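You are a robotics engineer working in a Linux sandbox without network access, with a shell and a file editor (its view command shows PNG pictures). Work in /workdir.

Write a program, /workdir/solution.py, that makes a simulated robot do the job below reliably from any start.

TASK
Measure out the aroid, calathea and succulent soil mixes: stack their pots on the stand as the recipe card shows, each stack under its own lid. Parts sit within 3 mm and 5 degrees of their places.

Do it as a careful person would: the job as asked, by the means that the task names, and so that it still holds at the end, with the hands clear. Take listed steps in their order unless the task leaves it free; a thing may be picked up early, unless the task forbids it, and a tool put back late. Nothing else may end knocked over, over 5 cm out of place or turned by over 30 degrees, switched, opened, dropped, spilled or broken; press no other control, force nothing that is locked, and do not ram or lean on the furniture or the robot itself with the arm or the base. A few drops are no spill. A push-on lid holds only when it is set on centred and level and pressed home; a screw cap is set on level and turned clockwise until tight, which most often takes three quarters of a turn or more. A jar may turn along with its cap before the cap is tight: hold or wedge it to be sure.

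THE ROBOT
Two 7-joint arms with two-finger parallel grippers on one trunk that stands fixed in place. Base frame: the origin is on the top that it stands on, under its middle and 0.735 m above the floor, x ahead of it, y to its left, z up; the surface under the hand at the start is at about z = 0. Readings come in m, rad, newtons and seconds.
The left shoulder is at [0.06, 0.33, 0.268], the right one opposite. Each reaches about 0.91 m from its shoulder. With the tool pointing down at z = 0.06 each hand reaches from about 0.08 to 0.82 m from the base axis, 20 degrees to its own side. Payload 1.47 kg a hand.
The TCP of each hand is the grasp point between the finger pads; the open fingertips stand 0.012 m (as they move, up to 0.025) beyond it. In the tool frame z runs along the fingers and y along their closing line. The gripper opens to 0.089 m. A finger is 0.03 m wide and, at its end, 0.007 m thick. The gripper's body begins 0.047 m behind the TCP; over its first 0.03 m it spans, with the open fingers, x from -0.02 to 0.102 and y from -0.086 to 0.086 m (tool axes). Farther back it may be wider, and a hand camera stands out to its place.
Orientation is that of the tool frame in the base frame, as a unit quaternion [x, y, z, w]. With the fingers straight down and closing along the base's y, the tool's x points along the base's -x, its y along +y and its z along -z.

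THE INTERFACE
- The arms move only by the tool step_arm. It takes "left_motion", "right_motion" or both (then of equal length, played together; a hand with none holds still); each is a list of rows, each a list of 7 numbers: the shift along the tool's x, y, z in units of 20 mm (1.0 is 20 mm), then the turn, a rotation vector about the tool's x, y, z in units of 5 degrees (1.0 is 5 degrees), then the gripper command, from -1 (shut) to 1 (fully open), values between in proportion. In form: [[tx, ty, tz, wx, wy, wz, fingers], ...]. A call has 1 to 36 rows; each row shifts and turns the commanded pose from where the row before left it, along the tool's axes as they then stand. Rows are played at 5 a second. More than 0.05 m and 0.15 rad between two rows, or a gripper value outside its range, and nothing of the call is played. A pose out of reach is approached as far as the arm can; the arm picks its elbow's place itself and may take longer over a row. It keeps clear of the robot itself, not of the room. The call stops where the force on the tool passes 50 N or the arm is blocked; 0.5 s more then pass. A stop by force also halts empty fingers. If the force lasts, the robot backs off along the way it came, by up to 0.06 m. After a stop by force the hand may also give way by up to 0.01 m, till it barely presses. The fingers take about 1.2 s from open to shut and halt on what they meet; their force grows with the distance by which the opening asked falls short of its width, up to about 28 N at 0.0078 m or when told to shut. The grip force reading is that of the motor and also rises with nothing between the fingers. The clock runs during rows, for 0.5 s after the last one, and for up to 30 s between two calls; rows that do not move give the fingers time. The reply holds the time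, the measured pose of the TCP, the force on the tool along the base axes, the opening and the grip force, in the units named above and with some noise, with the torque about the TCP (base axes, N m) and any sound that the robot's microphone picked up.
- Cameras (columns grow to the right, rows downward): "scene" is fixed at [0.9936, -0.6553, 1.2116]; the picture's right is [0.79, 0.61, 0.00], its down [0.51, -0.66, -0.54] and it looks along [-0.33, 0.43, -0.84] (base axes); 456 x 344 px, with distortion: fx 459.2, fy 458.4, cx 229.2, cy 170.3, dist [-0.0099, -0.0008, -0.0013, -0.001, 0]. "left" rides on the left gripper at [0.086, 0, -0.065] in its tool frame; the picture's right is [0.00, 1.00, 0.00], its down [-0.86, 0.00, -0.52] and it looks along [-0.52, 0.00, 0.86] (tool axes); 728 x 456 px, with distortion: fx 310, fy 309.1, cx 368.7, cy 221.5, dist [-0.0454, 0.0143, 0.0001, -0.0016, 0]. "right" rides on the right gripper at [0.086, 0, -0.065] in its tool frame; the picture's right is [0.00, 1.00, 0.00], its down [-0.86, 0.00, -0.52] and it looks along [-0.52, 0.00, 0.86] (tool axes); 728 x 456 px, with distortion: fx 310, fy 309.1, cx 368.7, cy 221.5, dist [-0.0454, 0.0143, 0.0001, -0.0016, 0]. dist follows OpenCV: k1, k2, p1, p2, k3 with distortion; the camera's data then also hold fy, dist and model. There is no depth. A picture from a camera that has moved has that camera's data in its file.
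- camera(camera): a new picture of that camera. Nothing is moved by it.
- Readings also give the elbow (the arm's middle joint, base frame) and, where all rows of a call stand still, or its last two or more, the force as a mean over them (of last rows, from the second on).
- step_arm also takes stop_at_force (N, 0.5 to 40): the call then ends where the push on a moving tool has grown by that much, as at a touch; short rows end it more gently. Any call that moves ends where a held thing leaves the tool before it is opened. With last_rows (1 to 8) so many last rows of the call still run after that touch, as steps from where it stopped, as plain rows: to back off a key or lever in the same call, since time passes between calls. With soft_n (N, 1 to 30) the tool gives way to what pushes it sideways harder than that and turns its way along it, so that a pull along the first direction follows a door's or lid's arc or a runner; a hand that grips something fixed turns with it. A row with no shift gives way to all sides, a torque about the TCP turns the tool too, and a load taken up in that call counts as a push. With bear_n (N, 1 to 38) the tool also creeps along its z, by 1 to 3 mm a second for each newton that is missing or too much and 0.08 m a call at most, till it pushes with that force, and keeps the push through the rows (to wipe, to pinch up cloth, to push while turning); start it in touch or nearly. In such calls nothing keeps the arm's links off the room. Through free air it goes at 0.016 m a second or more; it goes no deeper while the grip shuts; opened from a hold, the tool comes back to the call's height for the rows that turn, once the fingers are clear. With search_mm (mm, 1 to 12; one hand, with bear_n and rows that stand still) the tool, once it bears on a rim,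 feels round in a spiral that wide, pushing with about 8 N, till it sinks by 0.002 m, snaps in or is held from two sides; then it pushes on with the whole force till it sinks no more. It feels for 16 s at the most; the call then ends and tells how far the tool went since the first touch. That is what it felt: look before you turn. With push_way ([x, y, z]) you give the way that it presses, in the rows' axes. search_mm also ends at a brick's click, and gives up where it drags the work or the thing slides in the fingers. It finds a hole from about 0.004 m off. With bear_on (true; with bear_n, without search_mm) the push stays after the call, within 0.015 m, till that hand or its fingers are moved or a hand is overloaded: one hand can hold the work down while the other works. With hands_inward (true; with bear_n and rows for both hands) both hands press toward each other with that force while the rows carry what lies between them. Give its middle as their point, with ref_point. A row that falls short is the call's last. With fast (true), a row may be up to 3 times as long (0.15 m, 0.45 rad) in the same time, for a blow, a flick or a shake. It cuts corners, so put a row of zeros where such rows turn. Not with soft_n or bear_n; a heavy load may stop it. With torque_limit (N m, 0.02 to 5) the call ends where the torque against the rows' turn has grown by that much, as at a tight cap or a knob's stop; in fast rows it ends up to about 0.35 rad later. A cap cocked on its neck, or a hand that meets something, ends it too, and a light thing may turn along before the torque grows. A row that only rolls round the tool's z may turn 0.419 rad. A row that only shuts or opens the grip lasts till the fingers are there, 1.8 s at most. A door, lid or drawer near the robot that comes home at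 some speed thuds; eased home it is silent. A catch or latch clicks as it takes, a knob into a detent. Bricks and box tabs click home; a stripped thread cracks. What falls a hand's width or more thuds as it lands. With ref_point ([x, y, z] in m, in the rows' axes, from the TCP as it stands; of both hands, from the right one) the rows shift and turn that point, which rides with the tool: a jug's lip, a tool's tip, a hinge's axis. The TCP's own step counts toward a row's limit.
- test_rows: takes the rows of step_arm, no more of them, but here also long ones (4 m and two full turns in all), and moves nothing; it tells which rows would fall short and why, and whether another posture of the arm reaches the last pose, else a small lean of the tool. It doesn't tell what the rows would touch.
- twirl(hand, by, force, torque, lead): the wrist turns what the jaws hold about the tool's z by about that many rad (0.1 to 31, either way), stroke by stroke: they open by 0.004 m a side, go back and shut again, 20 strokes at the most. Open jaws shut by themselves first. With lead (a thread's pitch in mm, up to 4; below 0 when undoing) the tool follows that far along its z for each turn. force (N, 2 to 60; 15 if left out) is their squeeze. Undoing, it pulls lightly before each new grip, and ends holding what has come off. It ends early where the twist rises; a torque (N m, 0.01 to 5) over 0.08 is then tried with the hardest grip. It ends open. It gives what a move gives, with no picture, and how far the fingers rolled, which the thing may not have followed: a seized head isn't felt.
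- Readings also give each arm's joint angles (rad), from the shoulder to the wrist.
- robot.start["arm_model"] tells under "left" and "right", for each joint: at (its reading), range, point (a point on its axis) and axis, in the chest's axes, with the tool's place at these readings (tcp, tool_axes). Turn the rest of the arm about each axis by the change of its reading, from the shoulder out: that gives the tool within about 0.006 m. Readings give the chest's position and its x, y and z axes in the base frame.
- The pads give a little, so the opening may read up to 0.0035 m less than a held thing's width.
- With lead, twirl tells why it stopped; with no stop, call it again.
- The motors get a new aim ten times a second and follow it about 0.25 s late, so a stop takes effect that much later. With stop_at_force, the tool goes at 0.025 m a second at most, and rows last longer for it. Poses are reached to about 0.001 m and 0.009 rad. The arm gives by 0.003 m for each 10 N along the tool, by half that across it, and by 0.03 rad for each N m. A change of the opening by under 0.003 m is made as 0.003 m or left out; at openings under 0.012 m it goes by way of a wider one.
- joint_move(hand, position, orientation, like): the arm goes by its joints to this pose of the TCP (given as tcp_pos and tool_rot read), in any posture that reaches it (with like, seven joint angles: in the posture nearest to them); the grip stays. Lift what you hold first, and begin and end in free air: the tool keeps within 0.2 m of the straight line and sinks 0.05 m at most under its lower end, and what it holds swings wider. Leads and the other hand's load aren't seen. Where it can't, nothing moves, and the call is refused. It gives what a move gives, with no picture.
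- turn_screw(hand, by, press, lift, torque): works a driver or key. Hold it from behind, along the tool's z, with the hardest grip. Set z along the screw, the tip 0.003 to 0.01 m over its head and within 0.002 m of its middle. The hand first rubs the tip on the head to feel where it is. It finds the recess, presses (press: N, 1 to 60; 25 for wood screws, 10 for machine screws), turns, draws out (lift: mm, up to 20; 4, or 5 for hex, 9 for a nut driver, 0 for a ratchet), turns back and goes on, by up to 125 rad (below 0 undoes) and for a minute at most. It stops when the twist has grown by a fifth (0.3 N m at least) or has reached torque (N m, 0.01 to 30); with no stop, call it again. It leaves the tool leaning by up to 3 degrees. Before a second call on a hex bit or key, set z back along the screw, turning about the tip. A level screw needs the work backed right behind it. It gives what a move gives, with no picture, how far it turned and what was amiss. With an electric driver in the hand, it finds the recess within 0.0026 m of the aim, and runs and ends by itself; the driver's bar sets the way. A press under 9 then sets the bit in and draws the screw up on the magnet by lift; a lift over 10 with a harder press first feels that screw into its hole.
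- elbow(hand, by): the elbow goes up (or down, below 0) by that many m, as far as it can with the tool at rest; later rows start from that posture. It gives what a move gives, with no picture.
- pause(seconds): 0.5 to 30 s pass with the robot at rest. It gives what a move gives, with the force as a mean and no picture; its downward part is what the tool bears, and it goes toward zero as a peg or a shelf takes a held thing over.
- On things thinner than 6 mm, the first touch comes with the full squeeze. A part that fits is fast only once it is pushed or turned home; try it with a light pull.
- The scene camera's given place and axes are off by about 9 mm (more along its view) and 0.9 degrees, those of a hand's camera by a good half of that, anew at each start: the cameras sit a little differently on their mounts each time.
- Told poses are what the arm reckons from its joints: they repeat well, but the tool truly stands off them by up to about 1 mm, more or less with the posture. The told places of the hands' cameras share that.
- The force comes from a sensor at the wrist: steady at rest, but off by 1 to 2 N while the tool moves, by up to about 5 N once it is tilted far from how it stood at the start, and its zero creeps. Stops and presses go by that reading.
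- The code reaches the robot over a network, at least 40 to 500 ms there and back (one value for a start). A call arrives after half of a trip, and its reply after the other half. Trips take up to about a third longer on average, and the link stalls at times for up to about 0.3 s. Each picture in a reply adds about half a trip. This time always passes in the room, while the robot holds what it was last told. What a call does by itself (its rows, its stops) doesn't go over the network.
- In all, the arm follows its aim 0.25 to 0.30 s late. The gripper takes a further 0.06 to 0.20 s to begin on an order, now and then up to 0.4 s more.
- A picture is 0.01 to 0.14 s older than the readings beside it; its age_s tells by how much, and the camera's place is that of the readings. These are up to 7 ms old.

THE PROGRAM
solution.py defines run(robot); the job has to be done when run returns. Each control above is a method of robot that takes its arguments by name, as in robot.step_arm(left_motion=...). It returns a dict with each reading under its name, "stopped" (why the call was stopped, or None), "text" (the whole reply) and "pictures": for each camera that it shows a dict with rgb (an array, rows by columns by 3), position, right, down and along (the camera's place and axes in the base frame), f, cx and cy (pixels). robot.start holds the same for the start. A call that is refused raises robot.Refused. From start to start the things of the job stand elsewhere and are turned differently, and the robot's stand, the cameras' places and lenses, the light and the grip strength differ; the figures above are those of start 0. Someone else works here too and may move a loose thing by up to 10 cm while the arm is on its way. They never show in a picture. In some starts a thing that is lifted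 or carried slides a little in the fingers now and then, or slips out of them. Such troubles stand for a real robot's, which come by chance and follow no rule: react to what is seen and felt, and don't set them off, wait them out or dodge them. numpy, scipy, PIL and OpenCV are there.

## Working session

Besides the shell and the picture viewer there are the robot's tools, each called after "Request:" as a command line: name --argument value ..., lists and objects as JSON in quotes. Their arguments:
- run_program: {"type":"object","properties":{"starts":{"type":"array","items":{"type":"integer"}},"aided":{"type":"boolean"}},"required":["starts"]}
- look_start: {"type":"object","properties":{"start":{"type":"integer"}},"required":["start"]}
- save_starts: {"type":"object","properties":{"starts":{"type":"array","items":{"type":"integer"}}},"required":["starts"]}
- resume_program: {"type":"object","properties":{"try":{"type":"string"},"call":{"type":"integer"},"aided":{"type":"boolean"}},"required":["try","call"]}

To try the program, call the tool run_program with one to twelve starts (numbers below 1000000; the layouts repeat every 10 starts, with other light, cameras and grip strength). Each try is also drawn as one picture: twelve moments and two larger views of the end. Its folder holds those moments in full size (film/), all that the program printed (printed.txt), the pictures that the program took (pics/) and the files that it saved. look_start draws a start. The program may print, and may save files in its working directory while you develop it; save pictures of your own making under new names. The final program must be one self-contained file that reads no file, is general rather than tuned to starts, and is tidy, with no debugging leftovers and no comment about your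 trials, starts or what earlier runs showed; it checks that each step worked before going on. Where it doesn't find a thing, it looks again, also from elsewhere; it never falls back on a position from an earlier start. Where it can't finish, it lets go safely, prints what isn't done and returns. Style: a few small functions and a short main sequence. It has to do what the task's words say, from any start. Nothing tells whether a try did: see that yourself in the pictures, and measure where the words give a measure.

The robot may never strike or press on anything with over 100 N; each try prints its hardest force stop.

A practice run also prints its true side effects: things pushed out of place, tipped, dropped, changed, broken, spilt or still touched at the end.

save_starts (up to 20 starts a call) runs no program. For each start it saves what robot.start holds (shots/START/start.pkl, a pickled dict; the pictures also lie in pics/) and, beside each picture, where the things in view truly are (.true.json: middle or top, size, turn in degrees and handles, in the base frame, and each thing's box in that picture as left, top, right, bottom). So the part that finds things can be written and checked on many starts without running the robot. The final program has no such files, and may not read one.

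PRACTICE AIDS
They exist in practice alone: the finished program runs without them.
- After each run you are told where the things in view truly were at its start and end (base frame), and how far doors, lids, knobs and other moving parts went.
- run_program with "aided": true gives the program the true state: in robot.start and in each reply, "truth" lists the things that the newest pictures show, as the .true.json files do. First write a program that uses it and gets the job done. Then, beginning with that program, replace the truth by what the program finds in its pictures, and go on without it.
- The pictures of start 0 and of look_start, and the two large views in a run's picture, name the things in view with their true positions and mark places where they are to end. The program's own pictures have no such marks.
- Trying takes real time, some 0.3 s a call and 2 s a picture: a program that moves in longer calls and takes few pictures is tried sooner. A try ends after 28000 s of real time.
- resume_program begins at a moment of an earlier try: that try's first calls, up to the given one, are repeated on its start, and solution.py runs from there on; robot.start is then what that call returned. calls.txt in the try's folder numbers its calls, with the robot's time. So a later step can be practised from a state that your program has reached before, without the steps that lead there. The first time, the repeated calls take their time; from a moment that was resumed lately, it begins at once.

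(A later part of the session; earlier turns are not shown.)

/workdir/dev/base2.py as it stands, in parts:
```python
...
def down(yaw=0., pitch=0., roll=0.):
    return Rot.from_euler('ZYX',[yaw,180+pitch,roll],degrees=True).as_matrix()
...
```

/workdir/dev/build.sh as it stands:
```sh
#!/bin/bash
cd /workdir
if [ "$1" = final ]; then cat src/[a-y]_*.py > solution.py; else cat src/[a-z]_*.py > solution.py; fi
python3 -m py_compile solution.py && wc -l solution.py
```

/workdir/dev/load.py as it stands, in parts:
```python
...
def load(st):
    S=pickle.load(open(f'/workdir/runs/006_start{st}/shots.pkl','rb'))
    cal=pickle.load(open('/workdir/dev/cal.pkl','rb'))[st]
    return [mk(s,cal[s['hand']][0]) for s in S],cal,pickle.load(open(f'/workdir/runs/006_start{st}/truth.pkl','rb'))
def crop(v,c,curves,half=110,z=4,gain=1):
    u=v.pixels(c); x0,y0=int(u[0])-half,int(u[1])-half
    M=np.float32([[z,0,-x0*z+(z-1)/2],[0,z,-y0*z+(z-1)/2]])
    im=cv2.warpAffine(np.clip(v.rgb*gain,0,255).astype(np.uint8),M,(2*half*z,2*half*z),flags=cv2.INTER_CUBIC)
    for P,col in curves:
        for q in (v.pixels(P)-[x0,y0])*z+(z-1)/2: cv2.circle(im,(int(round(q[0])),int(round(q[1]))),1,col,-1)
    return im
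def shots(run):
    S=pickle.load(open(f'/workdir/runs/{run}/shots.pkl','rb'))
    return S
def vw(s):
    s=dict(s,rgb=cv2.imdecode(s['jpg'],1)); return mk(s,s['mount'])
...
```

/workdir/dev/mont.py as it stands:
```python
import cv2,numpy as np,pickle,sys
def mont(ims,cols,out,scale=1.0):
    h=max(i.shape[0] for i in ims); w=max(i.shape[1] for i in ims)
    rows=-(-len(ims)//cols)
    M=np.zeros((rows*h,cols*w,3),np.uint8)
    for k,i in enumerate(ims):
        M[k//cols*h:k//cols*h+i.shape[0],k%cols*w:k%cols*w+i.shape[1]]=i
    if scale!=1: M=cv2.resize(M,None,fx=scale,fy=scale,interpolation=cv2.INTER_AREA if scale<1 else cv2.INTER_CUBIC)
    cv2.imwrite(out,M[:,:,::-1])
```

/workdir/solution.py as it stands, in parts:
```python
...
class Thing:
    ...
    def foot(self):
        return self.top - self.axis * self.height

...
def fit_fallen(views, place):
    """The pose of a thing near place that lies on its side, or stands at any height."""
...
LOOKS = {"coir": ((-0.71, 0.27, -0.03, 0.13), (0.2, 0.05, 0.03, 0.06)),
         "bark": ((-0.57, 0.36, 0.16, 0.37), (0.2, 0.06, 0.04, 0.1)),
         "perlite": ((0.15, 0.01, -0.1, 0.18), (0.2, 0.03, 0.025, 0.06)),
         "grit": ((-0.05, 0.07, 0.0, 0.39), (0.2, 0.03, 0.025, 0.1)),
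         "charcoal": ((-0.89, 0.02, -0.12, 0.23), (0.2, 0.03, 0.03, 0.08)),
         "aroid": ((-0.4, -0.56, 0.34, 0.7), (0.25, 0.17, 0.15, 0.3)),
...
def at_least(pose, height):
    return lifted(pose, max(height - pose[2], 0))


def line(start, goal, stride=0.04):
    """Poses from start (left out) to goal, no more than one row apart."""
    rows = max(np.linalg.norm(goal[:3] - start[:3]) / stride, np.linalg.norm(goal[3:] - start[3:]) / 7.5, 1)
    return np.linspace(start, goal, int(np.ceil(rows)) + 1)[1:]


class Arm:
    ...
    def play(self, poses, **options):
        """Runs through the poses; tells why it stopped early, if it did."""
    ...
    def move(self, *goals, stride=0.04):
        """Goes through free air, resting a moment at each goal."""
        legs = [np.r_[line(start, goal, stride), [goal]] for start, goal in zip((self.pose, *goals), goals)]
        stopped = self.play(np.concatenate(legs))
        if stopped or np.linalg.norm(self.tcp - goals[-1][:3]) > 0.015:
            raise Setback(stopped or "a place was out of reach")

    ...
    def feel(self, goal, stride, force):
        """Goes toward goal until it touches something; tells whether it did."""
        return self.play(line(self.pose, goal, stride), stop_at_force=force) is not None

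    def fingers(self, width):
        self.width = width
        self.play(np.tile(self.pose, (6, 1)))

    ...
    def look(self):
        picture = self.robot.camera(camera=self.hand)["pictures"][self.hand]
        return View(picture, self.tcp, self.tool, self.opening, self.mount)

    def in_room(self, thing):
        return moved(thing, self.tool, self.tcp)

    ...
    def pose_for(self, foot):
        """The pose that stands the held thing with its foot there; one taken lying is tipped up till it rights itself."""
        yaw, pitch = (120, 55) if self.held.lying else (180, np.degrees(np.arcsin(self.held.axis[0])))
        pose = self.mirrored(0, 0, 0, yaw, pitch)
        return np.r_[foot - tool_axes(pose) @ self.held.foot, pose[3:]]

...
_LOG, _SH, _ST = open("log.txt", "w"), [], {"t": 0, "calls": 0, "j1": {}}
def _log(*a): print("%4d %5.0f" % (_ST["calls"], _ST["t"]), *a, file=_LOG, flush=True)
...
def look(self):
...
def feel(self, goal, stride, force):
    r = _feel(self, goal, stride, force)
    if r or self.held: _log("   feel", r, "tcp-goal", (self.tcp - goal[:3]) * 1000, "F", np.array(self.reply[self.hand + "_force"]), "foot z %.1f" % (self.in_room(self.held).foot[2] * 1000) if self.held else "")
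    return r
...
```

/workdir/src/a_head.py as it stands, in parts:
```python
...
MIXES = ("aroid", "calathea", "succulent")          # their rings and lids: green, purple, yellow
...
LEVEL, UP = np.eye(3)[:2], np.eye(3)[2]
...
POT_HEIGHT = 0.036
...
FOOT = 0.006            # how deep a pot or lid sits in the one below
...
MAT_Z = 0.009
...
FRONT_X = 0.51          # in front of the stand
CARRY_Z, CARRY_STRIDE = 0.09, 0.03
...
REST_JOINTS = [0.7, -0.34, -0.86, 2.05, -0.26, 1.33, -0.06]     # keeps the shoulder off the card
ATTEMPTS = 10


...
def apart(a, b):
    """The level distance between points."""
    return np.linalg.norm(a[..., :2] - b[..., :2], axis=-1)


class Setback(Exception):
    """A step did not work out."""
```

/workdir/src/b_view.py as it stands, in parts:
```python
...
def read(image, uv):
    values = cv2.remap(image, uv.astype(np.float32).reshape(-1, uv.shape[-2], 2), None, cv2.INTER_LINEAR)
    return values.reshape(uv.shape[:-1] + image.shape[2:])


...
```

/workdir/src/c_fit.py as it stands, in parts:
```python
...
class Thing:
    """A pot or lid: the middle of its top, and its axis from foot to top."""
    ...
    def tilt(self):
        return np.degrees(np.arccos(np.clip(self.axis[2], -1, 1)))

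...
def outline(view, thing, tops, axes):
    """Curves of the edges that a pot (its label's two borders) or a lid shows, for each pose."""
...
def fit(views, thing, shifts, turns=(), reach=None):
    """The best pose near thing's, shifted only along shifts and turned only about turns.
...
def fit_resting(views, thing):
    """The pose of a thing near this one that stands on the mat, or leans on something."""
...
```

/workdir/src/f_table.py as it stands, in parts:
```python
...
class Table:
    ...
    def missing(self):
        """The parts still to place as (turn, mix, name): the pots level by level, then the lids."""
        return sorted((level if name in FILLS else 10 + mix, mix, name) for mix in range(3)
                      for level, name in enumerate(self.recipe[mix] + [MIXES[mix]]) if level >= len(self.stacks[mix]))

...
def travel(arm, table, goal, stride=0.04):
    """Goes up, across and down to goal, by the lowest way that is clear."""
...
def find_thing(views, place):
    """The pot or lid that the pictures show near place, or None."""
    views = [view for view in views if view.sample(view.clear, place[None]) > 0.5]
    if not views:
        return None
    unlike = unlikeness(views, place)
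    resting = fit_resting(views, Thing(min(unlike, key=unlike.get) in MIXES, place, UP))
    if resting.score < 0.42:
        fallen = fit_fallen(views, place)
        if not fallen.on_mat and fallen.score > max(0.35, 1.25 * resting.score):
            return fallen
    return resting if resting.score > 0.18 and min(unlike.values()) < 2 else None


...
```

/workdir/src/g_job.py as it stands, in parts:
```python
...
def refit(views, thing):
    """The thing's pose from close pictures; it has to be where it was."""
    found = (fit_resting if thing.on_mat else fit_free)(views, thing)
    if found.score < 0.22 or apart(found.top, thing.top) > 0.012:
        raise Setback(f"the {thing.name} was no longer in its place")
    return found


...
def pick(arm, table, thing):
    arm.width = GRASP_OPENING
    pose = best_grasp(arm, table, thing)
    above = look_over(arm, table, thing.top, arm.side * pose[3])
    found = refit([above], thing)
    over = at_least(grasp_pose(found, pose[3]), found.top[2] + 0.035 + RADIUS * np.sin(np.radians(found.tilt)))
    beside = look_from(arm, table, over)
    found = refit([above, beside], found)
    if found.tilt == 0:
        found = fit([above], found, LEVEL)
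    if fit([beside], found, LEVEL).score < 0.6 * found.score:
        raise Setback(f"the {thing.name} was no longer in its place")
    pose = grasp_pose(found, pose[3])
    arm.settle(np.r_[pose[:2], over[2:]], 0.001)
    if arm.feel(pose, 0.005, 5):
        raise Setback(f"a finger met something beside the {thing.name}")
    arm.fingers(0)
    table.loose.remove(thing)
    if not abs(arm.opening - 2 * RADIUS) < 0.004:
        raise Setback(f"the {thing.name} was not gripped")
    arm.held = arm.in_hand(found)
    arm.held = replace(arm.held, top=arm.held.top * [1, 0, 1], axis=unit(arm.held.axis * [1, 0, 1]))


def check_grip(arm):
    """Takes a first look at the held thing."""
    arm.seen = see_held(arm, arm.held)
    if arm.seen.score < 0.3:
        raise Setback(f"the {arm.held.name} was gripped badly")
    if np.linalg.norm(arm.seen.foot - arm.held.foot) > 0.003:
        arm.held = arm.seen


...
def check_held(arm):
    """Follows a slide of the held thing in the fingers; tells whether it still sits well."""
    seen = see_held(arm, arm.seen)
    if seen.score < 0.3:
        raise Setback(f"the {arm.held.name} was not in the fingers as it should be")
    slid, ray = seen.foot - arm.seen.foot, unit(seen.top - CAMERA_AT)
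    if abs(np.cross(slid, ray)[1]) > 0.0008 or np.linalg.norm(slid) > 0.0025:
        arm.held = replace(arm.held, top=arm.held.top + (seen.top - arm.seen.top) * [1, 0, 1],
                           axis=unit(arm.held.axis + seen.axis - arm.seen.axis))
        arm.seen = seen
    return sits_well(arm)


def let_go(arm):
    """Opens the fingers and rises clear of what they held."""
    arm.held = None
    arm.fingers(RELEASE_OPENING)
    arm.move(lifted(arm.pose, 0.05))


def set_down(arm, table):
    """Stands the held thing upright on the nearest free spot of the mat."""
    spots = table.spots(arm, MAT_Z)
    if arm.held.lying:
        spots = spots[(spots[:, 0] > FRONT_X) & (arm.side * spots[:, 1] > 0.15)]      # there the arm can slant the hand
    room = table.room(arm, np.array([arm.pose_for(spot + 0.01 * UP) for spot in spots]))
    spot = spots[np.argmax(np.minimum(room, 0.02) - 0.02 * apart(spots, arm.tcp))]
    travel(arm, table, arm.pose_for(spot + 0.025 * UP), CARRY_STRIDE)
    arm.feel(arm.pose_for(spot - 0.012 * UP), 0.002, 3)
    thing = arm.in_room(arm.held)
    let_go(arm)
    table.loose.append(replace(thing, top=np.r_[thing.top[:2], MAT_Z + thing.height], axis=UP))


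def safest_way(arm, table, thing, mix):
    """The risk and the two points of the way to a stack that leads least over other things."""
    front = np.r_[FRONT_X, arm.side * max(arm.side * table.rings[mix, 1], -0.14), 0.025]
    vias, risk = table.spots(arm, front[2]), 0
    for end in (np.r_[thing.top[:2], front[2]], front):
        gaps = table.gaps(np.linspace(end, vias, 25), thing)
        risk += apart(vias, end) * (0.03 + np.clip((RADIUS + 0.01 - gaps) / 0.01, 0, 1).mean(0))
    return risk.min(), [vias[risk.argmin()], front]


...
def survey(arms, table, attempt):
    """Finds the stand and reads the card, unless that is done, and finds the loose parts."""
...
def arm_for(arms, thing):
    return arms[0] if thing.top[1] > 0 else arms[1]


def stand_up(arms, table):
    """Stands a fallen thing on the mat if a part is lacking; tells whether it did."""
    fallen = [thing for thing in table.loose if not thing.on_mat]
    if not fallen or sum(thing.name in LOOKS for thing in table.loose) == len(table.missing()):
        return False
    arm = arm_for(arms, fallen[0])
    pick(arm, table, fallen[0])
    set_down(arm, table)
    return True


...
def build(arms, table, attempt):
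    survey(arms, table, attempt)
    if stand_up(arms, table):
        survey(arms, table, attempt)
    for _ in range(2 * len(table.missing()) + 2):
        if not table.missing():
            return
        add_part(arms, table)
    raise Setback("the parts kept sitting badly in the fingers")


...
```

```bash
cd /workdir; show(){ awk '/survey ->/{print; next} /^        /{ if ($0 ~ /part top|s0\.[12]/) print; next} {print}' runs/$1/log.txt | grep -v "see_held\|truth-held\|insert\| carry \|find_stand\|find_recipe" ; }; show 014_start90 | awk '/pick (left|right) part/{c=9} /SETBACK|STOP|part top|survey|SOUND/{print;next} c>0{print;c--}' | cut -c1-150 | head -90
```

```text
  70   138    survey -> pic 30
 148   329    survey -> pic 50
        part top[ 564.8 -177.9   76.9] tilt8 s0.59
        part top[588.2 291.6  33.2] tilt90 s0.47
        part top[ 570.6 -325.6   33.5] tilt90 s0.42
 148   329 pick right part top[ 564.8 -177.9   76.9] tilt8 s0.59 pic 50
 150   362    refit -> part top[ 564.8 -178.1   78.1] tilt8 s0.59
 152   364    refit -> part top[ 564.8 -177.9   77.8] tilt7 s0.61
 155   370    pick -> yaw -157 op 51.6 j1 0.80 held foot[ 2.5  0.  30.4] pitch-7.4 s0.61
 155   370 set_down right
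 157   374    feel True tcp-goal [ 2.   0.3 46.8] F [ 0.8 -0.2  1.3] foot z 43.8
 197   452    survey -> pic 66
        part top[ 566.6 -177.    78.1] tilt14 s0.58
        part top[588.1 291.4  33.4] tilt90 s0.47
        part top[ 570.8 -325.8   33.1] tilt90 s0.40
 197   452 pick right coir top[ 474.6 -215.4   45. ] tilt0 s0.55 pic 66
 199   485    refit -> coir top[ 474.6 -215.4   45. ] tilt0 s0.62
 201   488    refit -> coir top[ 474.8 -215.2   45. ] tilt0 s0.51
 204   494    pick -> yaw -120 op 52.1 j1 0.97 held foot[-0.1  0.  31.2] pitch-0.1 s0.61
 213   510    feel True tcp-goal [0.1 0.1 8.5] F [ 0.1 -0.3  0.8] foot z 33.5
 219   518    check_stack -> n=1 coir top[402.1 -76.6  69. ] tilt0 s0.55 off [-0.3  0.5]
 378   798    survey -> pic 121
        part top[ 566.5 -176.7   78.5] tilt15 s0.58
        part top[588.  292.1  32.6] tilt90 s0.49
        part top[ 570.6 -325.6   33.7] tilt90 s0.39
 378   798 pick right part top[ 566.5 -176.7   78.5] tilt15 s0.58 pic 121
 380   831    refit -> part top[ 566.5 -176.9   79. ] tilt15 s0.58
 382   834    refit -> part top[ 566.5 -176.8   78.4] tilt14 s0.68
 385   840    pick -> yaw -243 op 52.1 j1 0.72 held foot[ 5.3  0.  30.1] pitch-14.0 s0.68
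 385   840 set_down right
 387   845    feel True tcp-goal [ 1.8  1.1 46.3] F [-0.2  0.   2.2] foot z 43.2
 429   923    survey -> pic 137
        part top[ 567.1 -176.2   78.2] tilt14 s0.58
        part top[588.1 292.2  32.8] tilt90 s0.50
        part top[ 570.9 -325.6   33.5] tilt90 s0.39
 461  1011    survey -> pic 151
        part top[ 567.  -176.4   78.1] tilt13 s0.61
        part top[587.9 291.4  33.7] tilt90 s0.51
        part top[ 570.5 -325.8   33.4] tilt90 s0.43
 461  1011 pick right part top[ 567.  -176.4   78.1] tilt13 s0.61 pic 151
 463  1042    refit -> part top[ 567.2 -176.3   79.1] tilt14 s0.58
 465  1044    refit -> part top[ 567.  -176.3   78.2] tilt14 s0.68
 468  1050    pick -> yaw -241 op 51.6 j1 0.72 held foot[ 5.2 -0.  30.3] pitch-13.6 s0.68
 468  1050 set_down right
 470  1055    feel True tcp-goal [ 2.5  0.6 46.8] F [-0.7  0.2  1.5] foot z 43.8
 510  1130    survey -> pic 167
        part top[ 567.4 -175.4   78. ] tilt12 s0.62
        part top[588.1 291.7  33.1] tilt90 s0.49
        part top[ 570.6 -325.6   33.6] tilt90 s0.43
 542  1219    survey -> pic 181
        part top[ 567.7 -176.    70.6] tilt11 s0.52
        part top[588.1 291.9  32.8] tilt90 s0.49
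        part top[ 570.9 -325.6   33.4] tilt90 s0.40
 542  1219 pick right part top[ 567.7 -176.    70.6] tilt11 s0.52 pic 181
 544  1247    refit -> part top[ 567.9 -176.    70.3] tilt13 s0.47
 546  1249    refit -> part top[ 567.7 -176.2   70.4] tilt12 s0.55
 549  1254    pick -> yaw -257 op 51.3 j1 0.74 held foot[ 2.4 -0.  30.5] pitch-11.5 s0.55
 549  1254 set_down right
 550  1259 SETBACK in set_down a place was out of reach pic 183
 551  1260 set_down right
 553  1263    feel True tcp-goal [ 2.   1.5 39.7] F [ 0.5 -0.4  2.3] foot z 36.7
 593  1340    survey -> pic 197
        part top[ 589.1 -183.5   80.3] tilt1 s0.57
        part top[588.1 291.9  32.8] tilt90 s0.47
        part top[ 570.9 -325.8   33.6] tilt90 s0.42
 593  1340 pick right part top[ 589.1 -183.5   80.3] tilt1 s0.57 pic 197
 595  1363    refit -> part top[ 589.2 -183.5   83.3] tilt4 s0.51
 597  1366    refit -> part top[ 588.8 -183.3   80.3] tilt1 s0.56
 600  1372    pick -> yaw -180 op 51.6 j1 0.73 held foot[-0.5  0.  31.6] pitch0.3 s0.56
 600  1372 set_down right
 602  1376    feel True tcp-goal [ 4.4 -0.3 46.5] F [-0.1  0.5  0.3] foot z 43.5
 638  1447    survey -> pic 213
        part top[ 651.5 -205.    33.9] tilt90 s0.51
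        part top[588.1 292.   32.7] tilt90 s0.46
        part top[ 570.7 -325.8   33.7] tilt90 s0.43
 638  1447 pick right coir top[ 569.1 -176.6   45. ] tilt0 s0.58 pic 213
 640  1474    refit -> coir top[ 569.1 -176.6   45. ] tilt0 s0.49
 642  1476    refit -> coir top[ 569.7 -176.4   45. ] tilt0 s0.55
 645  1482    pick -> yaw -195 op 52.1 j1 0.72 held foot[ 0.   0.  31.6] pitch-0.0 s0.49
 656  1499    feel True tcp-goal [0.7 0.2 8.5] F [-0.5  0.1 -0.1] foot z 63.5
 662  1507    check_stack -> n=2 coir top[403.1  15.3  99. ] tilt0 s0.57 off [0.7 0.5]
 749  1665    survey -> pic 248
        part top[ 651.9 -204.8   33.2] tilt90 s0.49
        part top[588.  291.6  33.1] tilt90 s0.49
        part top[ 570.9 -325.6   33.3] tilt90 s0.40
 749  1665 pick right part top[ 651.9 -204.8   33.2] tilt90 s0.49 pic 248
 751  1680    refit -> part top[ 650.4 -204.2   31.3] tilt90 s0.64
 753  1683    refit -> part top[ 651.3 -204.6   33.6] tilt90 s0.64
 756  1689    pick -> yaw -207 op 51.3 j1 0.65 held foot[-22.2   0.    9.1] pitch89.9 s0.64
 756  1689 set_down right
```

```bash
cd /workdir; show(){ awk '/survey ->/{print; next} /^        /{ if ($0 ~ /part top|s0\.[12]/) print; next} {print}' runs/$1/log.txt | grep -v "see_held\|truth-held\|insert\| carry \|find_stand\|find_recipe" ; }; show 014_start90 | awk '/pick (left|right) part/{c=5} /SETBACK|STOP|part top|survey|SOUND/{print;next} c>0{print;c--}' | cut -c1-130 | sed -n '80,125p'; echo; show 014_start91 | awk '/pick (left|right) part/{c=5} /SETBACK|STOP|part top|survey|SOUND/{print;next} c>0{print;c--}' | cut -c1-130 | head -50
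```

```text
 753  1683    refit -> part top[ 651.3 -204.6   33.6] tilt90 s0.64
 756  1689    pick -> yaw -207 op 51.3 j1 0.65 held foot[-22.2   0.    9.1] pitch89.9 s0.64
 756  1689 set_down right
 758  1697    feel True tcp-goal [ 0.1 -0.4 22.7] F [ 0.8 -0.1 -1. ] foot z 19.7
 800  1778    survey -> pic 264
        part top[588.2 291.4  33.3] tilt90 s0.47
        part top[ 570.7 -325.6   33.5] tilt90 s0.41
 844  1869    survey -> pic 278
        part top[588.1 291.9  32.8] tilt90 s0.50
        part top[ 570.7 -325.6   33.7] tilt90 s0.39
        perlite top[ 389.4 -190.3   45. ] tilt0 s0.28
 844  1869 pick left part top[588.1 291.9  32.8] tilt90 s0.50 pic 278
 846  1887    refit -> part top[588.2 292.9  31.7] tilt90 s0.51
 848  1890    refit -> part top[587.5 292.2  33.6] tilt90 s0.44
 851  1896    pick -> yaw 81 op 51.6 j1 0.61 held foot[-21.8   0.    9.7] pitch90.0 s0.44
 851  1896 set_down left
 853  1902    feel True tcp-goal [ 0.7  0.7 23.8] F [ 1.2 -0.7  0.2] foot z 20.8
 889  1973    survey -> pic 294
        part top[ 570.9 -325.8   33.9] tilt90 s0.40
        perlite top[ 389.6 -190.5   45. ] tilt0 s0.28
 927  2055    survey -> pic 308
        part top[ 570.8 -325.8   33.4] tilt90 s0.42
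 927  2055 pick right part top[ 570.8 -325.8   33.4] tilt90 s0.42 pic 308
 929  2071    refit -> part top[ 570.8 -325.5   33.8] tilt90 s0.36
 931  2074    refit -> part top[ 570.8 -325.7   34.5] tilt90 s0.36
 934  2080    pick -> yaw -271 op 51.6 j1 0.60 held foot[-21.4   0.    8.4] pitch89.9 s0.36
 934  2080 set_down right
 936  2089    feel True tcp-goal [ 0.1  0.1 24.3] F [ 1.6  0.2 -1.8] foot z 21.3
 972  2160    survey -> pic 324
 972  2160 pick right grit top[ 567.6 -310.5   45. ] tilt0 s0.56 pic 324
 974  2174    refit -> grit top[ 567.8 -310.7   45. ] tilt0 s0.44

  74   166    survey -> pic 30
 146   362    survey -> pic 50
        part top[494.9 320.3  78.5] tilt12 s0.43
        part top[ 542.8 -364.9   33.9] tilt90 s0.39
        part top[ 547.8 -233.2   33.3] tilt90 s0.36
 146   362 pick left part top[494.9 320.3  78.5] tilt12 s0.43 pic 50
 148   396    refit -> part top[494.5 320.3  78.9] tilt15 s0.36
 150   399    refit -> part top[494.6 320.2  78.8] tilt14 s0.48
 153   406    pick -> yaw 213 op 51.6 j1 0.59 held foot[ 5.6  0.  30.3] pitch-14.3 s0.48
 153   406 set_down left
 155   411    feel True tcp-goal [ 1.7  0.1 45.6] F [-0.2  0.4  0.8] foot z 42.6
 195   497    survey -> pic 66
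        part top[497.3 321.9  78.3] tilt13 s0.43
        part top[ 542.7 -364.9   34. ] tilt90 s0.39
        part top[ 548.  -233.3   33.5] tilt90 s0.36
 195   497 pick left coir top[633.2  85.5  45. ] tilt0 s0.49 pic 66
 197   531    refit -> coir top[633.   86.1  45. ] tilt0 s0.62
 384   880 SETBACK in pick the coir was no longer in its place pic 114
 422   965    survey -> pic 128
        part top[497.5 321.9  78.2] tilt12 s0.45
        part top[ 547.6 -233.1   33.5] tilt90 s0.43
        part top[ 543.  -365.4   33.6] tilt90 s0.37
 422   965 pick left part top[497.5 321.9  78.2] tilt12 s0.45 pic 128
 424   991    refit -> part top[496.8 321.9  77.5] tilt16 s0.62
 426   994    refit -> part top[496.8 321.8  76.8] tilt15 s0.52
 429  1002    pick -> yaw 219 op 51.6 j1 0.58 held foot[-4.5  0.  30.6] pitch13.0 s0.52
 429  1002 set_down left
 431  1006    feel True tcp-goal [ 1.7 -0.2 45.3] F [ 0.  -0.1  1.1] foot z 42.4
 467  1087    survey -> pic 144
        part top[498.7 319.8  78.2] tilt13 s0.46
        part top[ 547.6 -233.1   33.4] tilt90 s0.43
        part top[ 542.7 -365.4   33.6] tilt90 s0.37
 467  1087 pick right coir top[ 536.1 -281.8   45. ] tilt0 s0.51 pic 144
 469  1110    refit -> coir top[ 535.5 -281.6   45. ] tilt0 s0.56
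 471  1113 SETBACK in pick the coir was no longer in its place pic 146
 509  1197    survey -> pic 160
        part top[498.8 319.9  78. ] tilt13 s0.47
        part top[ 543.2 -365.6   33.8] tilt90 s0.39
        part top[ 547.4 -232.7   33.2] tilt90 s0.38
 509  1197 pick left part top[498.8 319.9  78. ] tilt13 s0.47 pic 160
 511  1230    refit -> part top[498.5 319.3  77. ] tilt19 s0.57
 513  1234    refit -> part top[500.1 321.8  76.2] tilt31 s0.50
 516  1241    pick -> yaw 206 op 52.0 j1 0.62 held foot[-11.3   0.   29.1] pitch29.9 s0.50
 516  1241 set_down left
 518  1246    feel True tcp-goal [-0.  -0.1 44.5] F [0.4 0.6 0.6] foot z 41.6
 554  1326    survey -> pic 176
        part top[499.4 318.2  77.8] tilt11 s0.49
        part top[ 547.6 -232.9   33.2] tilt90 s0.40
        part top[ 543.3 -365.7   33.5] tilt90 s0.39
 554  1326 pick right coir top[ 535.9 -282.2   45. ] tilt0 s0.48 pic 176
```

```bash
cd /workdir; cat > dev/b9.py <<'E'
exec(open('/workdir/dev/load.py').read())
S=shots('014_start91'); V=[vw(S[i]) for i in (144,145)]
th=Thing(False,np.array([.5355,-.2816,.045]),UP)
f=fit_resting(V,th); print(f.top,f.tilt,f.score); g=fit(V[:1],f,LEVEL); b=fit(V[1:],g,LEVEL); print(g.score,b.score,b.top)
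print([v.tcp for v in V]); print([t for t in S[145]['truth'] if apart(np.array(t['centre']),th.top)<0.03])
mont([crop(v,th.top,[(c[0],(255,0,0)) for c in outline(v,g,g.top[None],g.axis[None])],half=150,z=2) for v in V],2,'/workdir/v/a.png')
E
python3 dev/b9.py; grep -n "pic 144" -A6 runs/014_start91/log.txt | tail -7 | cut -c1-140; awk '/survey ->/{print; next} /^        /{ if ($0 ~ /part top|s0\.[12]/) print; next} {print}' runs/014_start93/log.txt | grep -v "truth-held\|insert\| carry \|find_stand\|find_recipe" > v/o1.txt; grep -n "SETBACK\|survey\|part top\|set_down" v/o1.txt | cut -c1-100 | head -40
```

```text
[ 0.54 -0.28  0.04] 0.0 0.43575288132413614
0.5619048312206991 0.3225057378774482 [ 0.54 -0.28  0.04]
[array([ 0.54, -0.33,  0.14]), array([ 0.54, -0.28,  0.08])]
[{'name': 'coco coir pot', 'centre': [0.537, -0.282, 0.027], 'size': [0.052, 0.052, 0.036], 'yaw': 9.0, 'tilt': 0, 'foot_top_z': [0.009, 0.045]}]
218: 467  1087 pick right coir top[ 536.1 -281.8   45. ] tilt0 s0.51 pic 144
219- 469  1110    refit -> coir top[ 535.5 -281.6   45. ] tilt0 s0.56
220- 471  1113    refit -> coir top[ 535.7 -281.3   45. ] tilt0 s0.44
221- 471  1113 SETBACK in pick the coir was no longer in its place pic 146
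222- 509  1197    survey -> pic 160
223-        aroid top[361.5 414.4  29. ] tilt0 s0.68
224-        succulent top[ 482.4 -364.5   29. ] tilt0 s0.67
1:  74   172    survey -> pic 30
16: 146   377    survey -> pic 50
17:        part top[514.2 405.8  63.9] tilt1 s0.50
18:        part top[ 494.1 -200.    33.5] tilt90 s0.44
19:        part top[ 576.1 -369.9   33.5] tilt90 s0.40
20: 146   377 pick left part top[514.2 405.8  63.9] tilt1 s0.50 pic 50
21: 148   410    refit -> part top[513.2 406.8  59.8] tilt3 s0.54
22: 150   413    refit -> part top[513.7 406.6  62.6] tilt2 s0.56
24: 153   421 set_down left
26: 191   509    survey -> pic 66
27:        part top[511.  414.6  64.2] tilt1 s0.51
28:        part top[ 494.1 -199.8   33.6] tilt90 s0.44
29:        part top[ 576.1 -369.8   33.7] tilt90 s0.40
51: 244   651 SETBACK in pick the grit was no longer in its place pic 82
52: 282   740    survey -> pic 96
53:        part top[ 494.4 -200.1   33.6] tilt90 s0.44
54:        part top[ 576.  -370.    33.7] tilt90 s0.37
55: 282   740 pick right part top[ 494.4 -200.1   33.6] tilt90 s0.44 pic 96
56: 284   770    refit -> part top[ 494.4 -200.2   34.7] tilt90 s0.45
57: 286   773    refit -> part top[ 494.5 -199.8   33.7] tilt90 s0.39
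59: 289   782 set_down right
61: 333   889    survey -> pic 112
62:        part top[511.1 414.8  64.2] tilt1 s0.52
63:        part top[ 576.1 -370.1   33.9] tilt90 s0.36
118: 522  1320    survey -> pic 168
119:        part top[ 575.9 -369.8   33.6] tilt90 s0.37
120: 522  1320 pick right part top[ 575.9 -369.8   33.6] tilt90 s0.37 pic 168
121: 524  1341    refit -> part top[ 576.3 -369.5   32.2] tilt90 s0.31
122: 526  1344    refit -> part top[ 575.1 -370.8   34.6] tilt90 s0.29
124: 529  1352 set_down right
126: 567  1448    survey -> pic 184
160: 647  1624 set_down left
168: 662  1657 set_down left
176: 677  1688 set_down left
184: 692  1719 set_down left
192: 707  1750 set_down left
200: 722  1780 set_down left
208: 737  1810 set_down left
216: 753  1840 set_down left
224: 768  1870 set_down left
```

View /workdir/v/a.png

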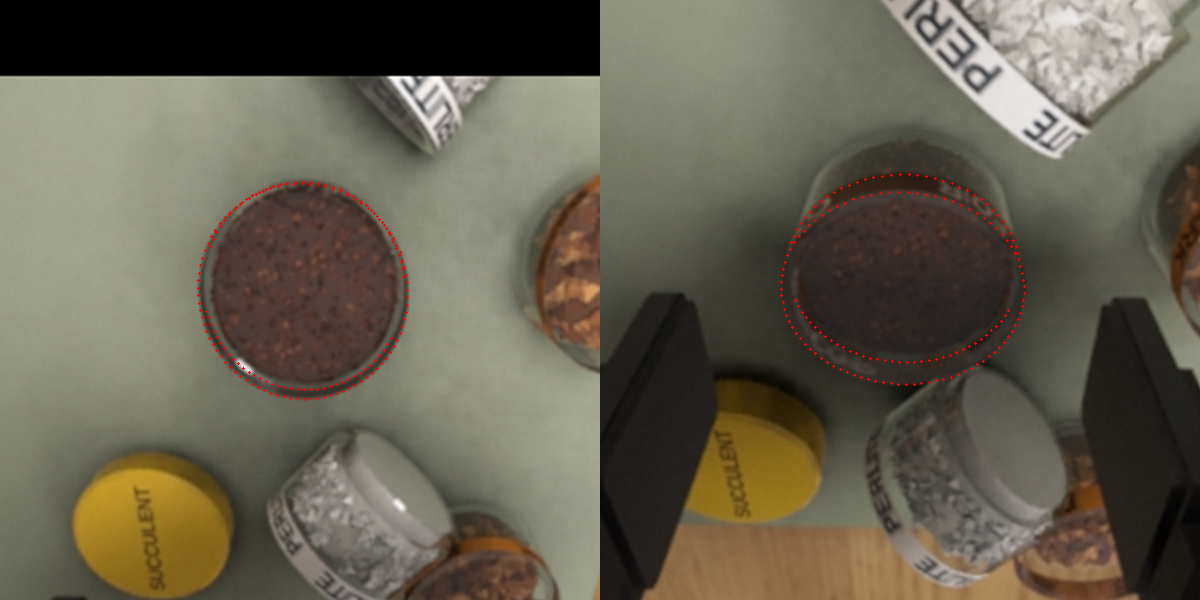

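```bash
cd /workdir; sed -n 152,176p v/o1.txt | cut -c1-130; cat > dev/b10.py <<'E'
exec(open('/workdir/dev/load.py').read())
import re
A=[]
for d in sorted(glob.glob('/workdir/runs/01[23]_*')):
    run=os.path.basename(d); S=shots(run); L=open(d+'/log.txt').read().split('\n')
    for k,l in enumerate(L):
        m=re.search(r"pick (left|right) (\w+) .* pic (\d+)",l)
        if not m or 'refit ->' not in L[k+2]: continue
        r=re.search(r"top\[(.*?)\] tilt(\d+) s(.*)",L[k+2])
        if r.group(2)!='0': continue
        i=int(m.group(3)); th=Thing(m.group(2) in MIXES,np.array(r.group(1).split(),float)/1000,UP)
        a=fit([vw(S[i])],th,LEVEL).score; b=fit([vw(S[i+1])],th,LEVEL).score
        h=re.search(r"see_held.* s(.*)",L[k+3]); A.append((round(float(b),2),round(float(a),2),m.group(2),run[-2:],'SETBACK' in L[k+3],h and float(h.group(1))))
print(len(A)); print(*sorted(A)[:14],sep='\n'); print(sorted(a[5] for a in A if a[5])[:20])
E
python3 dev/b10.py; cat runs/01[23]_*/log.txt | grep "see_held" | sed 's/.* s//' | sort -n | head -20 | tr '\n' ' '
```

```text
 630  1591    feel True tcp-goal [ 0.3 -0.1  8.6] F [-0.6  0.5  0.4] foot z 123.6
 636  1601    check_stack -> n=4 bark top[401.8 -76.8 159. ] tilt0 s0.45 off [0.6 0.2]
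 638  1608 pick left coir top[510.8 412.4  50. ] tilt26 s0.44 pic 205
 640  1612    refit -> coir top[513.5 415.2  54.2] tilt16 s0.62
 642  1616    refit -> coir top[513.5 415.1  55.1] tilt16 s0.44
 645  1624    pick -> yaw 90 op 51.6 j1 0.68 held foot[-4.7  0.  32. ] pitch13.1 s0.44
 646  1624    see_held -> foot[ 2.3  0.3 23.7] pitch0.1 s0.61
 647  1624    see_held -> foot[ 2.3  0.3 23.7] pitch0.1 s0.62
 647  1624 set_down left
 649  1633    feel True tcp-goal [-0.1  0.3 31.7] F [ 0.3 -1.2  0.8] foot z 28.7
 653  1643 pick left coir top[509.9 415.5  45. ] tilt0 s0.61 pic 209
 655  1646    refit -> coir top[507.8 415.3  45. ] tilt0 s0.40
 657  1649    refit -> coir top[510.4 415.7  48.9] tilt24 s0.40
 660  1657    pick -> yaw 180 op 52.8 j1 0.59 held foot[-9.5  0.  28.4] pitch24.3 s0.40
 661  1657    see_held -> foot[ 5.4  0.3 15.7] pitch0.0 s0.63
 662  1657    see_held -> foot[ 5.4  0.3 15.7] pitch0.0 s0.63
 662  1657 set_down left
 664  1664    feel True tcp-goal [ 0.7  0.4 31.8] F [ 0.2 -1.2  0.4] foot z 28.8
 668  1673 pick left coir top[510.9 415.6  45. ] tilt0 s0.63 pic 213
 670  1676    refit -> coir top[508.1 415.3  45. ] tilt0 s0.38
 672  1680    refit -> coir top[498.  415.7  45. ] tilt0 s0.24
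 675  1688    pick -> yaw 180 op 52.8 j1 0.58 held foot[-0.3  0.  31.5] pitch0.0 s0.31
 676  1688    see_held -> foot[ 3.5  1.6 14.8] pitch2.5 s0.44
 677  1688    see_held -> foot[ 8.9  0.  11.8] pitch-0.0 s0.61
 677  1688 set_down left
382
(0.01, 0.5, 'grit', '76', True, None)
(0.01, 0.66, 'coir', '62', True, None)
(0.04, 0.58, 'coir', '64', True, None)
(0.05, 0.44, 'bark', '73', True, None)
(0.32, 0.38, 'perlite', '61', False, 0.47)
(0.34, 0.34, 'perlite', '75', False, 0.47)
(0.34, 0.36, 'perlite', '71', False, 0.44)
(0.34, 0.44, 'grit', '60', False, 0.49)
(0.34, 0.55, 'grit', '86', False, 0.48)
(0.34, 0.57, 'grit', '86', True, None)
(0.36, 0.27, 'perlite', '61', False, 0.54)
(0.36, 0.35, 'perlite', '63', False, 0.54)
(0.36, 0.37, 'perlite', '68', False, 0.47)
(0.36, 0.45, 'grit', '76', False, 0.47)
[0.37, 0.39, 0.41, 0.42, 0.42, 0.42, 0.42, 0.43, 0.43, 0.43, 0.43, 0.44, 0.45, 0.45, 0.45, 0.45, 0.46, 0.46, 0.46, 0.46]
0.35 0.37 0.37 0.37 0.37 0.38 0.38 0.38 0.39 0.39 0.40 0.40 0.40 0.40 0.40 0.41 0.41 0.41 0.41 0.41 
```

```bash
cd /workdir; awk '/survey ->/{print; next} /^        /{ if ($0 ~ /part top|perlite/) print; next} {print}' runs/014_start91/log.txt | grep -v "truth-held\|insert\| carry \|see_held" | tail -42 | cut -c1-120
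```

```text
 933  2318    pick -> yaw -255 op 51.2 j1 0.60 held foot[-0.1  0.  31.3] pitch0.1 s0.40
 941  2336    feel True tcp-goal [0.6 0.5 8. ] F [-0.2  0.2  0.5] foot z 93.0
 947  2346    check_stack -> n=3 bark top[401.9  15.3 129. ] tilt0 s0.55 off [1.3 0.8]
 949  2351 pick right grit top[ 381.2 -238.    45. ] tilt0 s0.45 pic 318
 951  2355    refit -> grit top[ 381.4 -238.    45. ] tilt0 s0.56
 953  2358    refit -> grit top[ 381.4 -238.    45. ] tilt0 s0.50
 956  2365    pick -> yaw -180 op 52.0 j1 0.85 held foot[ 0.2  0.  30.3] pitch-0.1 s0.56
 966  2386    feel True tcp-goal [0.8 0.7 8.5] F [0.  0.6 0.2] foot z 93.5
 972  2396    check_stack -> n=3 grit top[401.3 106.9 129. ] tilt0 s0.56 off [0.6 0.5]
1012  2484    survey -> pic 339
        part top[530.  321.8  77.8] tilt10 s0.42
        part top[ 543.5 -365.8   34. ] tilt90 s0.38
        part top[ 547.6 -232.9   33.4] tilt90 s0.38
1012  2484 pick left part top[530.  321.8  77.8] tilt10 s0.42 pic 339
1014  2503    refit -> part top[529.7 322.   77.8] tilt10 s0.43
1016  2506    refit -> part top[529.6 322.1  76.7] tilt10 s0.45
1019  2514    pick -> yaw 109 op 51.6 j1 0.84 held foot[ 4.4  0.  30.2] pitch-9.9 s0.45
1019  2514 set_down left
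1021  2519    feel True tcp-goal [ 2.3  0.1 45.6] F [ 0.9 -0.6  3. ] foot z 42.6
1057  2599    survey -> pic 355
        part top[529.4 321.2  77.6] tilt9 s0.44
        part top[ 543.2 -365.6   33.7] tilt90 s0.39
        part top[ 547.4 -232.9   33.5] tilt90 s0.37
1089  2683    survey -> pic 369
        part top[531.1 318.9  69.6] tilt6 s0.44
        part top[ 547.5 -233.    33.3] tilt90 s0.35
        perlite top[ 553.5 -351.5   45. ] tilt0 s0.20
1089  2683 pick left part top[531.1 318.9  69.6] tilt6 s0.44 pic 369
1091  2697    refit -> part top[530.5 317.9  65. ] tilt11 s0.35
1093  2700    refit -> part top[529.7 317.9  64.3] tilt9 s0.33
1096  2707    pick -> yaw 191 op 52.0 j1 0.68 held foot[-1.5  0.  30.5] pitch5.3 s0.33
1096  2707 set_down left
1098  2711    feel True tcp-goal [ 2.4  0.1 45. ] F [0.4 0.  2.6] foot z 42.0
1140  2801    survey -> pic 385
        part top[531.1 315.8  77.4] tilt8 s0.49
        perlite top[ 557.5 -345.    40.8] tilt31 s0.26
        perlite top[ 553.5 -222.2   44.9] tilt23 s0.20
1140  2801 pick right perlite top[ 553.5 -222.2   44.9] tilt23 s0.20 pic 385
1142  2816    refit -> perlite top[ 563.9 -216.7   42. ] tilt23 s0.25
1144  2819    refit -> perlite top[ 564.8 -217.7   40.8] tilt28 s0.25
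1147  2826 SETBACK in pick the perlite was not gripped pic 387
1152  2837 END j1min,-j1max,elbow x,-y,z {'left': array([   8., -162.,   -5.,  -51.,   44.]), 'right': array([   9., -18
```

```bash
cd /workdir; python3 - <<'E'
def sub(p,a,b):
    s=open(p).read(); assert s.count(a)==1,(p,a,s.count(a)); open(p,'w').write(s.replace(a,b))
sub('src/a_head.py','ATTEMPTS = 10\n','SEEN = 0.21             # the least score of a fit with which a thing counts as seen from close by\nATTEMPTS = 12\n')
sub('src/f_table.py','''    if resting.score < 0.42:
        fallen = fit_fallen(views, place)
        if not fallen.on_mat and fallen.score > max(0.35, 1.25 * resting.score):
''','''    if resting.score < 0.42 or resting.tilt:
        fallen = fit_fallen(views, place)
        if not fallen.on_mat and fallen.score > max(0.28, (1.05 if resting.tilt else 1.25) * resting.score):
''')
sub('src/g_job.py','if found.score < 0.22 or','if found.score < SEEN or')
sub('src/g_job.py','.score < 0.6 * found.score:','.score < SEEN:')
sub('src/g_job.py','if arm.seen.score < 0.3:','if arm.seen.score < SEEN:')
sub('src/g_job.py','if seen.score < 0.3:','if seen.score < SEEN:')
s=open('src/g_job.py').read()
a=s.index('def set_down'); b=s.index('def safest_way')
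s=s[:a]+'''def free_spot(arm, table):
    """The nearest spot of the mat with room to set the held thing down."""
    spots = table.spots(arm, MAT_Z)
    if arm.held.lying:
        spots = spots[(spots[:, 0] > FRONT_X) & (arm.side * spots[:, 1] > 0.15)]      # there the arm can slant the hand
    room = table.room(arm, np.array([arm.pose_for(spot + 0.01 * UP) for spot in spots]))
    return spots[np.argmax(np.minimum(room, 0.02) - 0.02 * apart(spots, arm.tcp))]


def set_down(arm, table):
    """Stands the held thing upright on the mat; where it meets something unseen, it tries another spot."""
    for _ in range(4):
        spot = free_spot(arm, table)
        travel(arm, table, arm.pose_for(spot + 0.045 * UP), CARRY_STRIDE)
        arm.feel(arm.pose_for(spot - 0.012 * UP), 0.002, 3)
        if arm.in_room(arm.held).foot[2] < MAT_Z + 0.016:
            break
        table.loose.append(Thing(False, spot + POT_HEIGHT * UP, UP))
    table.loose.append(replace(arm.held, top=spot + arm.held.height * UP, axis=UP))
    let_go(arm)


'''+s[b:]
open('src/g_job.py','w').write(s)
sub('src/g_job.py','''    """Stands a fallen thing on the mat if a part is lacking; tells whether it did."""
    fallen = [thing for thing in table.loose if not thing.on_mat]
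    if not fallen or sum(thing.name in LOOKS for thing in table.loose) == len(table.missing()):
        return False
    arm = arm_for(arms, fallen[0])
    pick(arm, table, fallen[0])
    set_down(arm, table)
    return True
''','''    """Where a part is lacking and something has fallen, stands that on the mat for the next survey."""
    fallen = [thing for thing in table.loose if not thing.on_mat]
    if fallen and sum(thing.name in LOOKS for thing in table.loose) < len(table.missing()):
        arm = arm_for(arms, fallen[0])
        pick(arm, table, fallen[0])
        set_down(arm, table)
        raise Setback("a fallen part had to be stood up")
''')
sub('src/g_job.py','''    if stand_up(arms, table):
        survey(arms, table, attempt)
''','''    stand_up(arms, table)
''')
E
cat >> dev/x_fall.py <<'E'

_insert = insert
_slips = {3: 0.55, 5: 1.0, 8: 0.8, 11: 0.3, 15: 1.0, 17: 0.7}
_n = [0]
def insert(arm, seat):
    _n[0] += 1
    if _n[0] in _slips:
        over = arm.pose_for(seat + (FOOT + 0.016) * UP); up = at_least(arm.pose, over[2]); k = _slips[_n[0]]
        arm.move(up, stride=CARRY_STRIDE)
        P = line(up, up + k * (over - up), CARRY_STRIDE)
        if len(P) > 2: arm.play(P[:-2])
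        arm.width = 0.062; arm.play(P[-2:]); arm.play(np.tile(arm.pose, (2, 1))); arm.fingers(0)
        v = arm.look(); T = _SH[-1]["truth"] or []
        _log("TESTSLIP", k, arm.held.name, seat * 1000, "opening %.1f" % (arm.opening * 1000))
        raise Setback("test slip")
    return _insert(arm, seat)
E
dev/build.sh; cat dev/x_fall.py >> solution.py; rm -rf runs/014_start9[03]/{pics,shots.pkl}
```

```text
1036 solution.py
```

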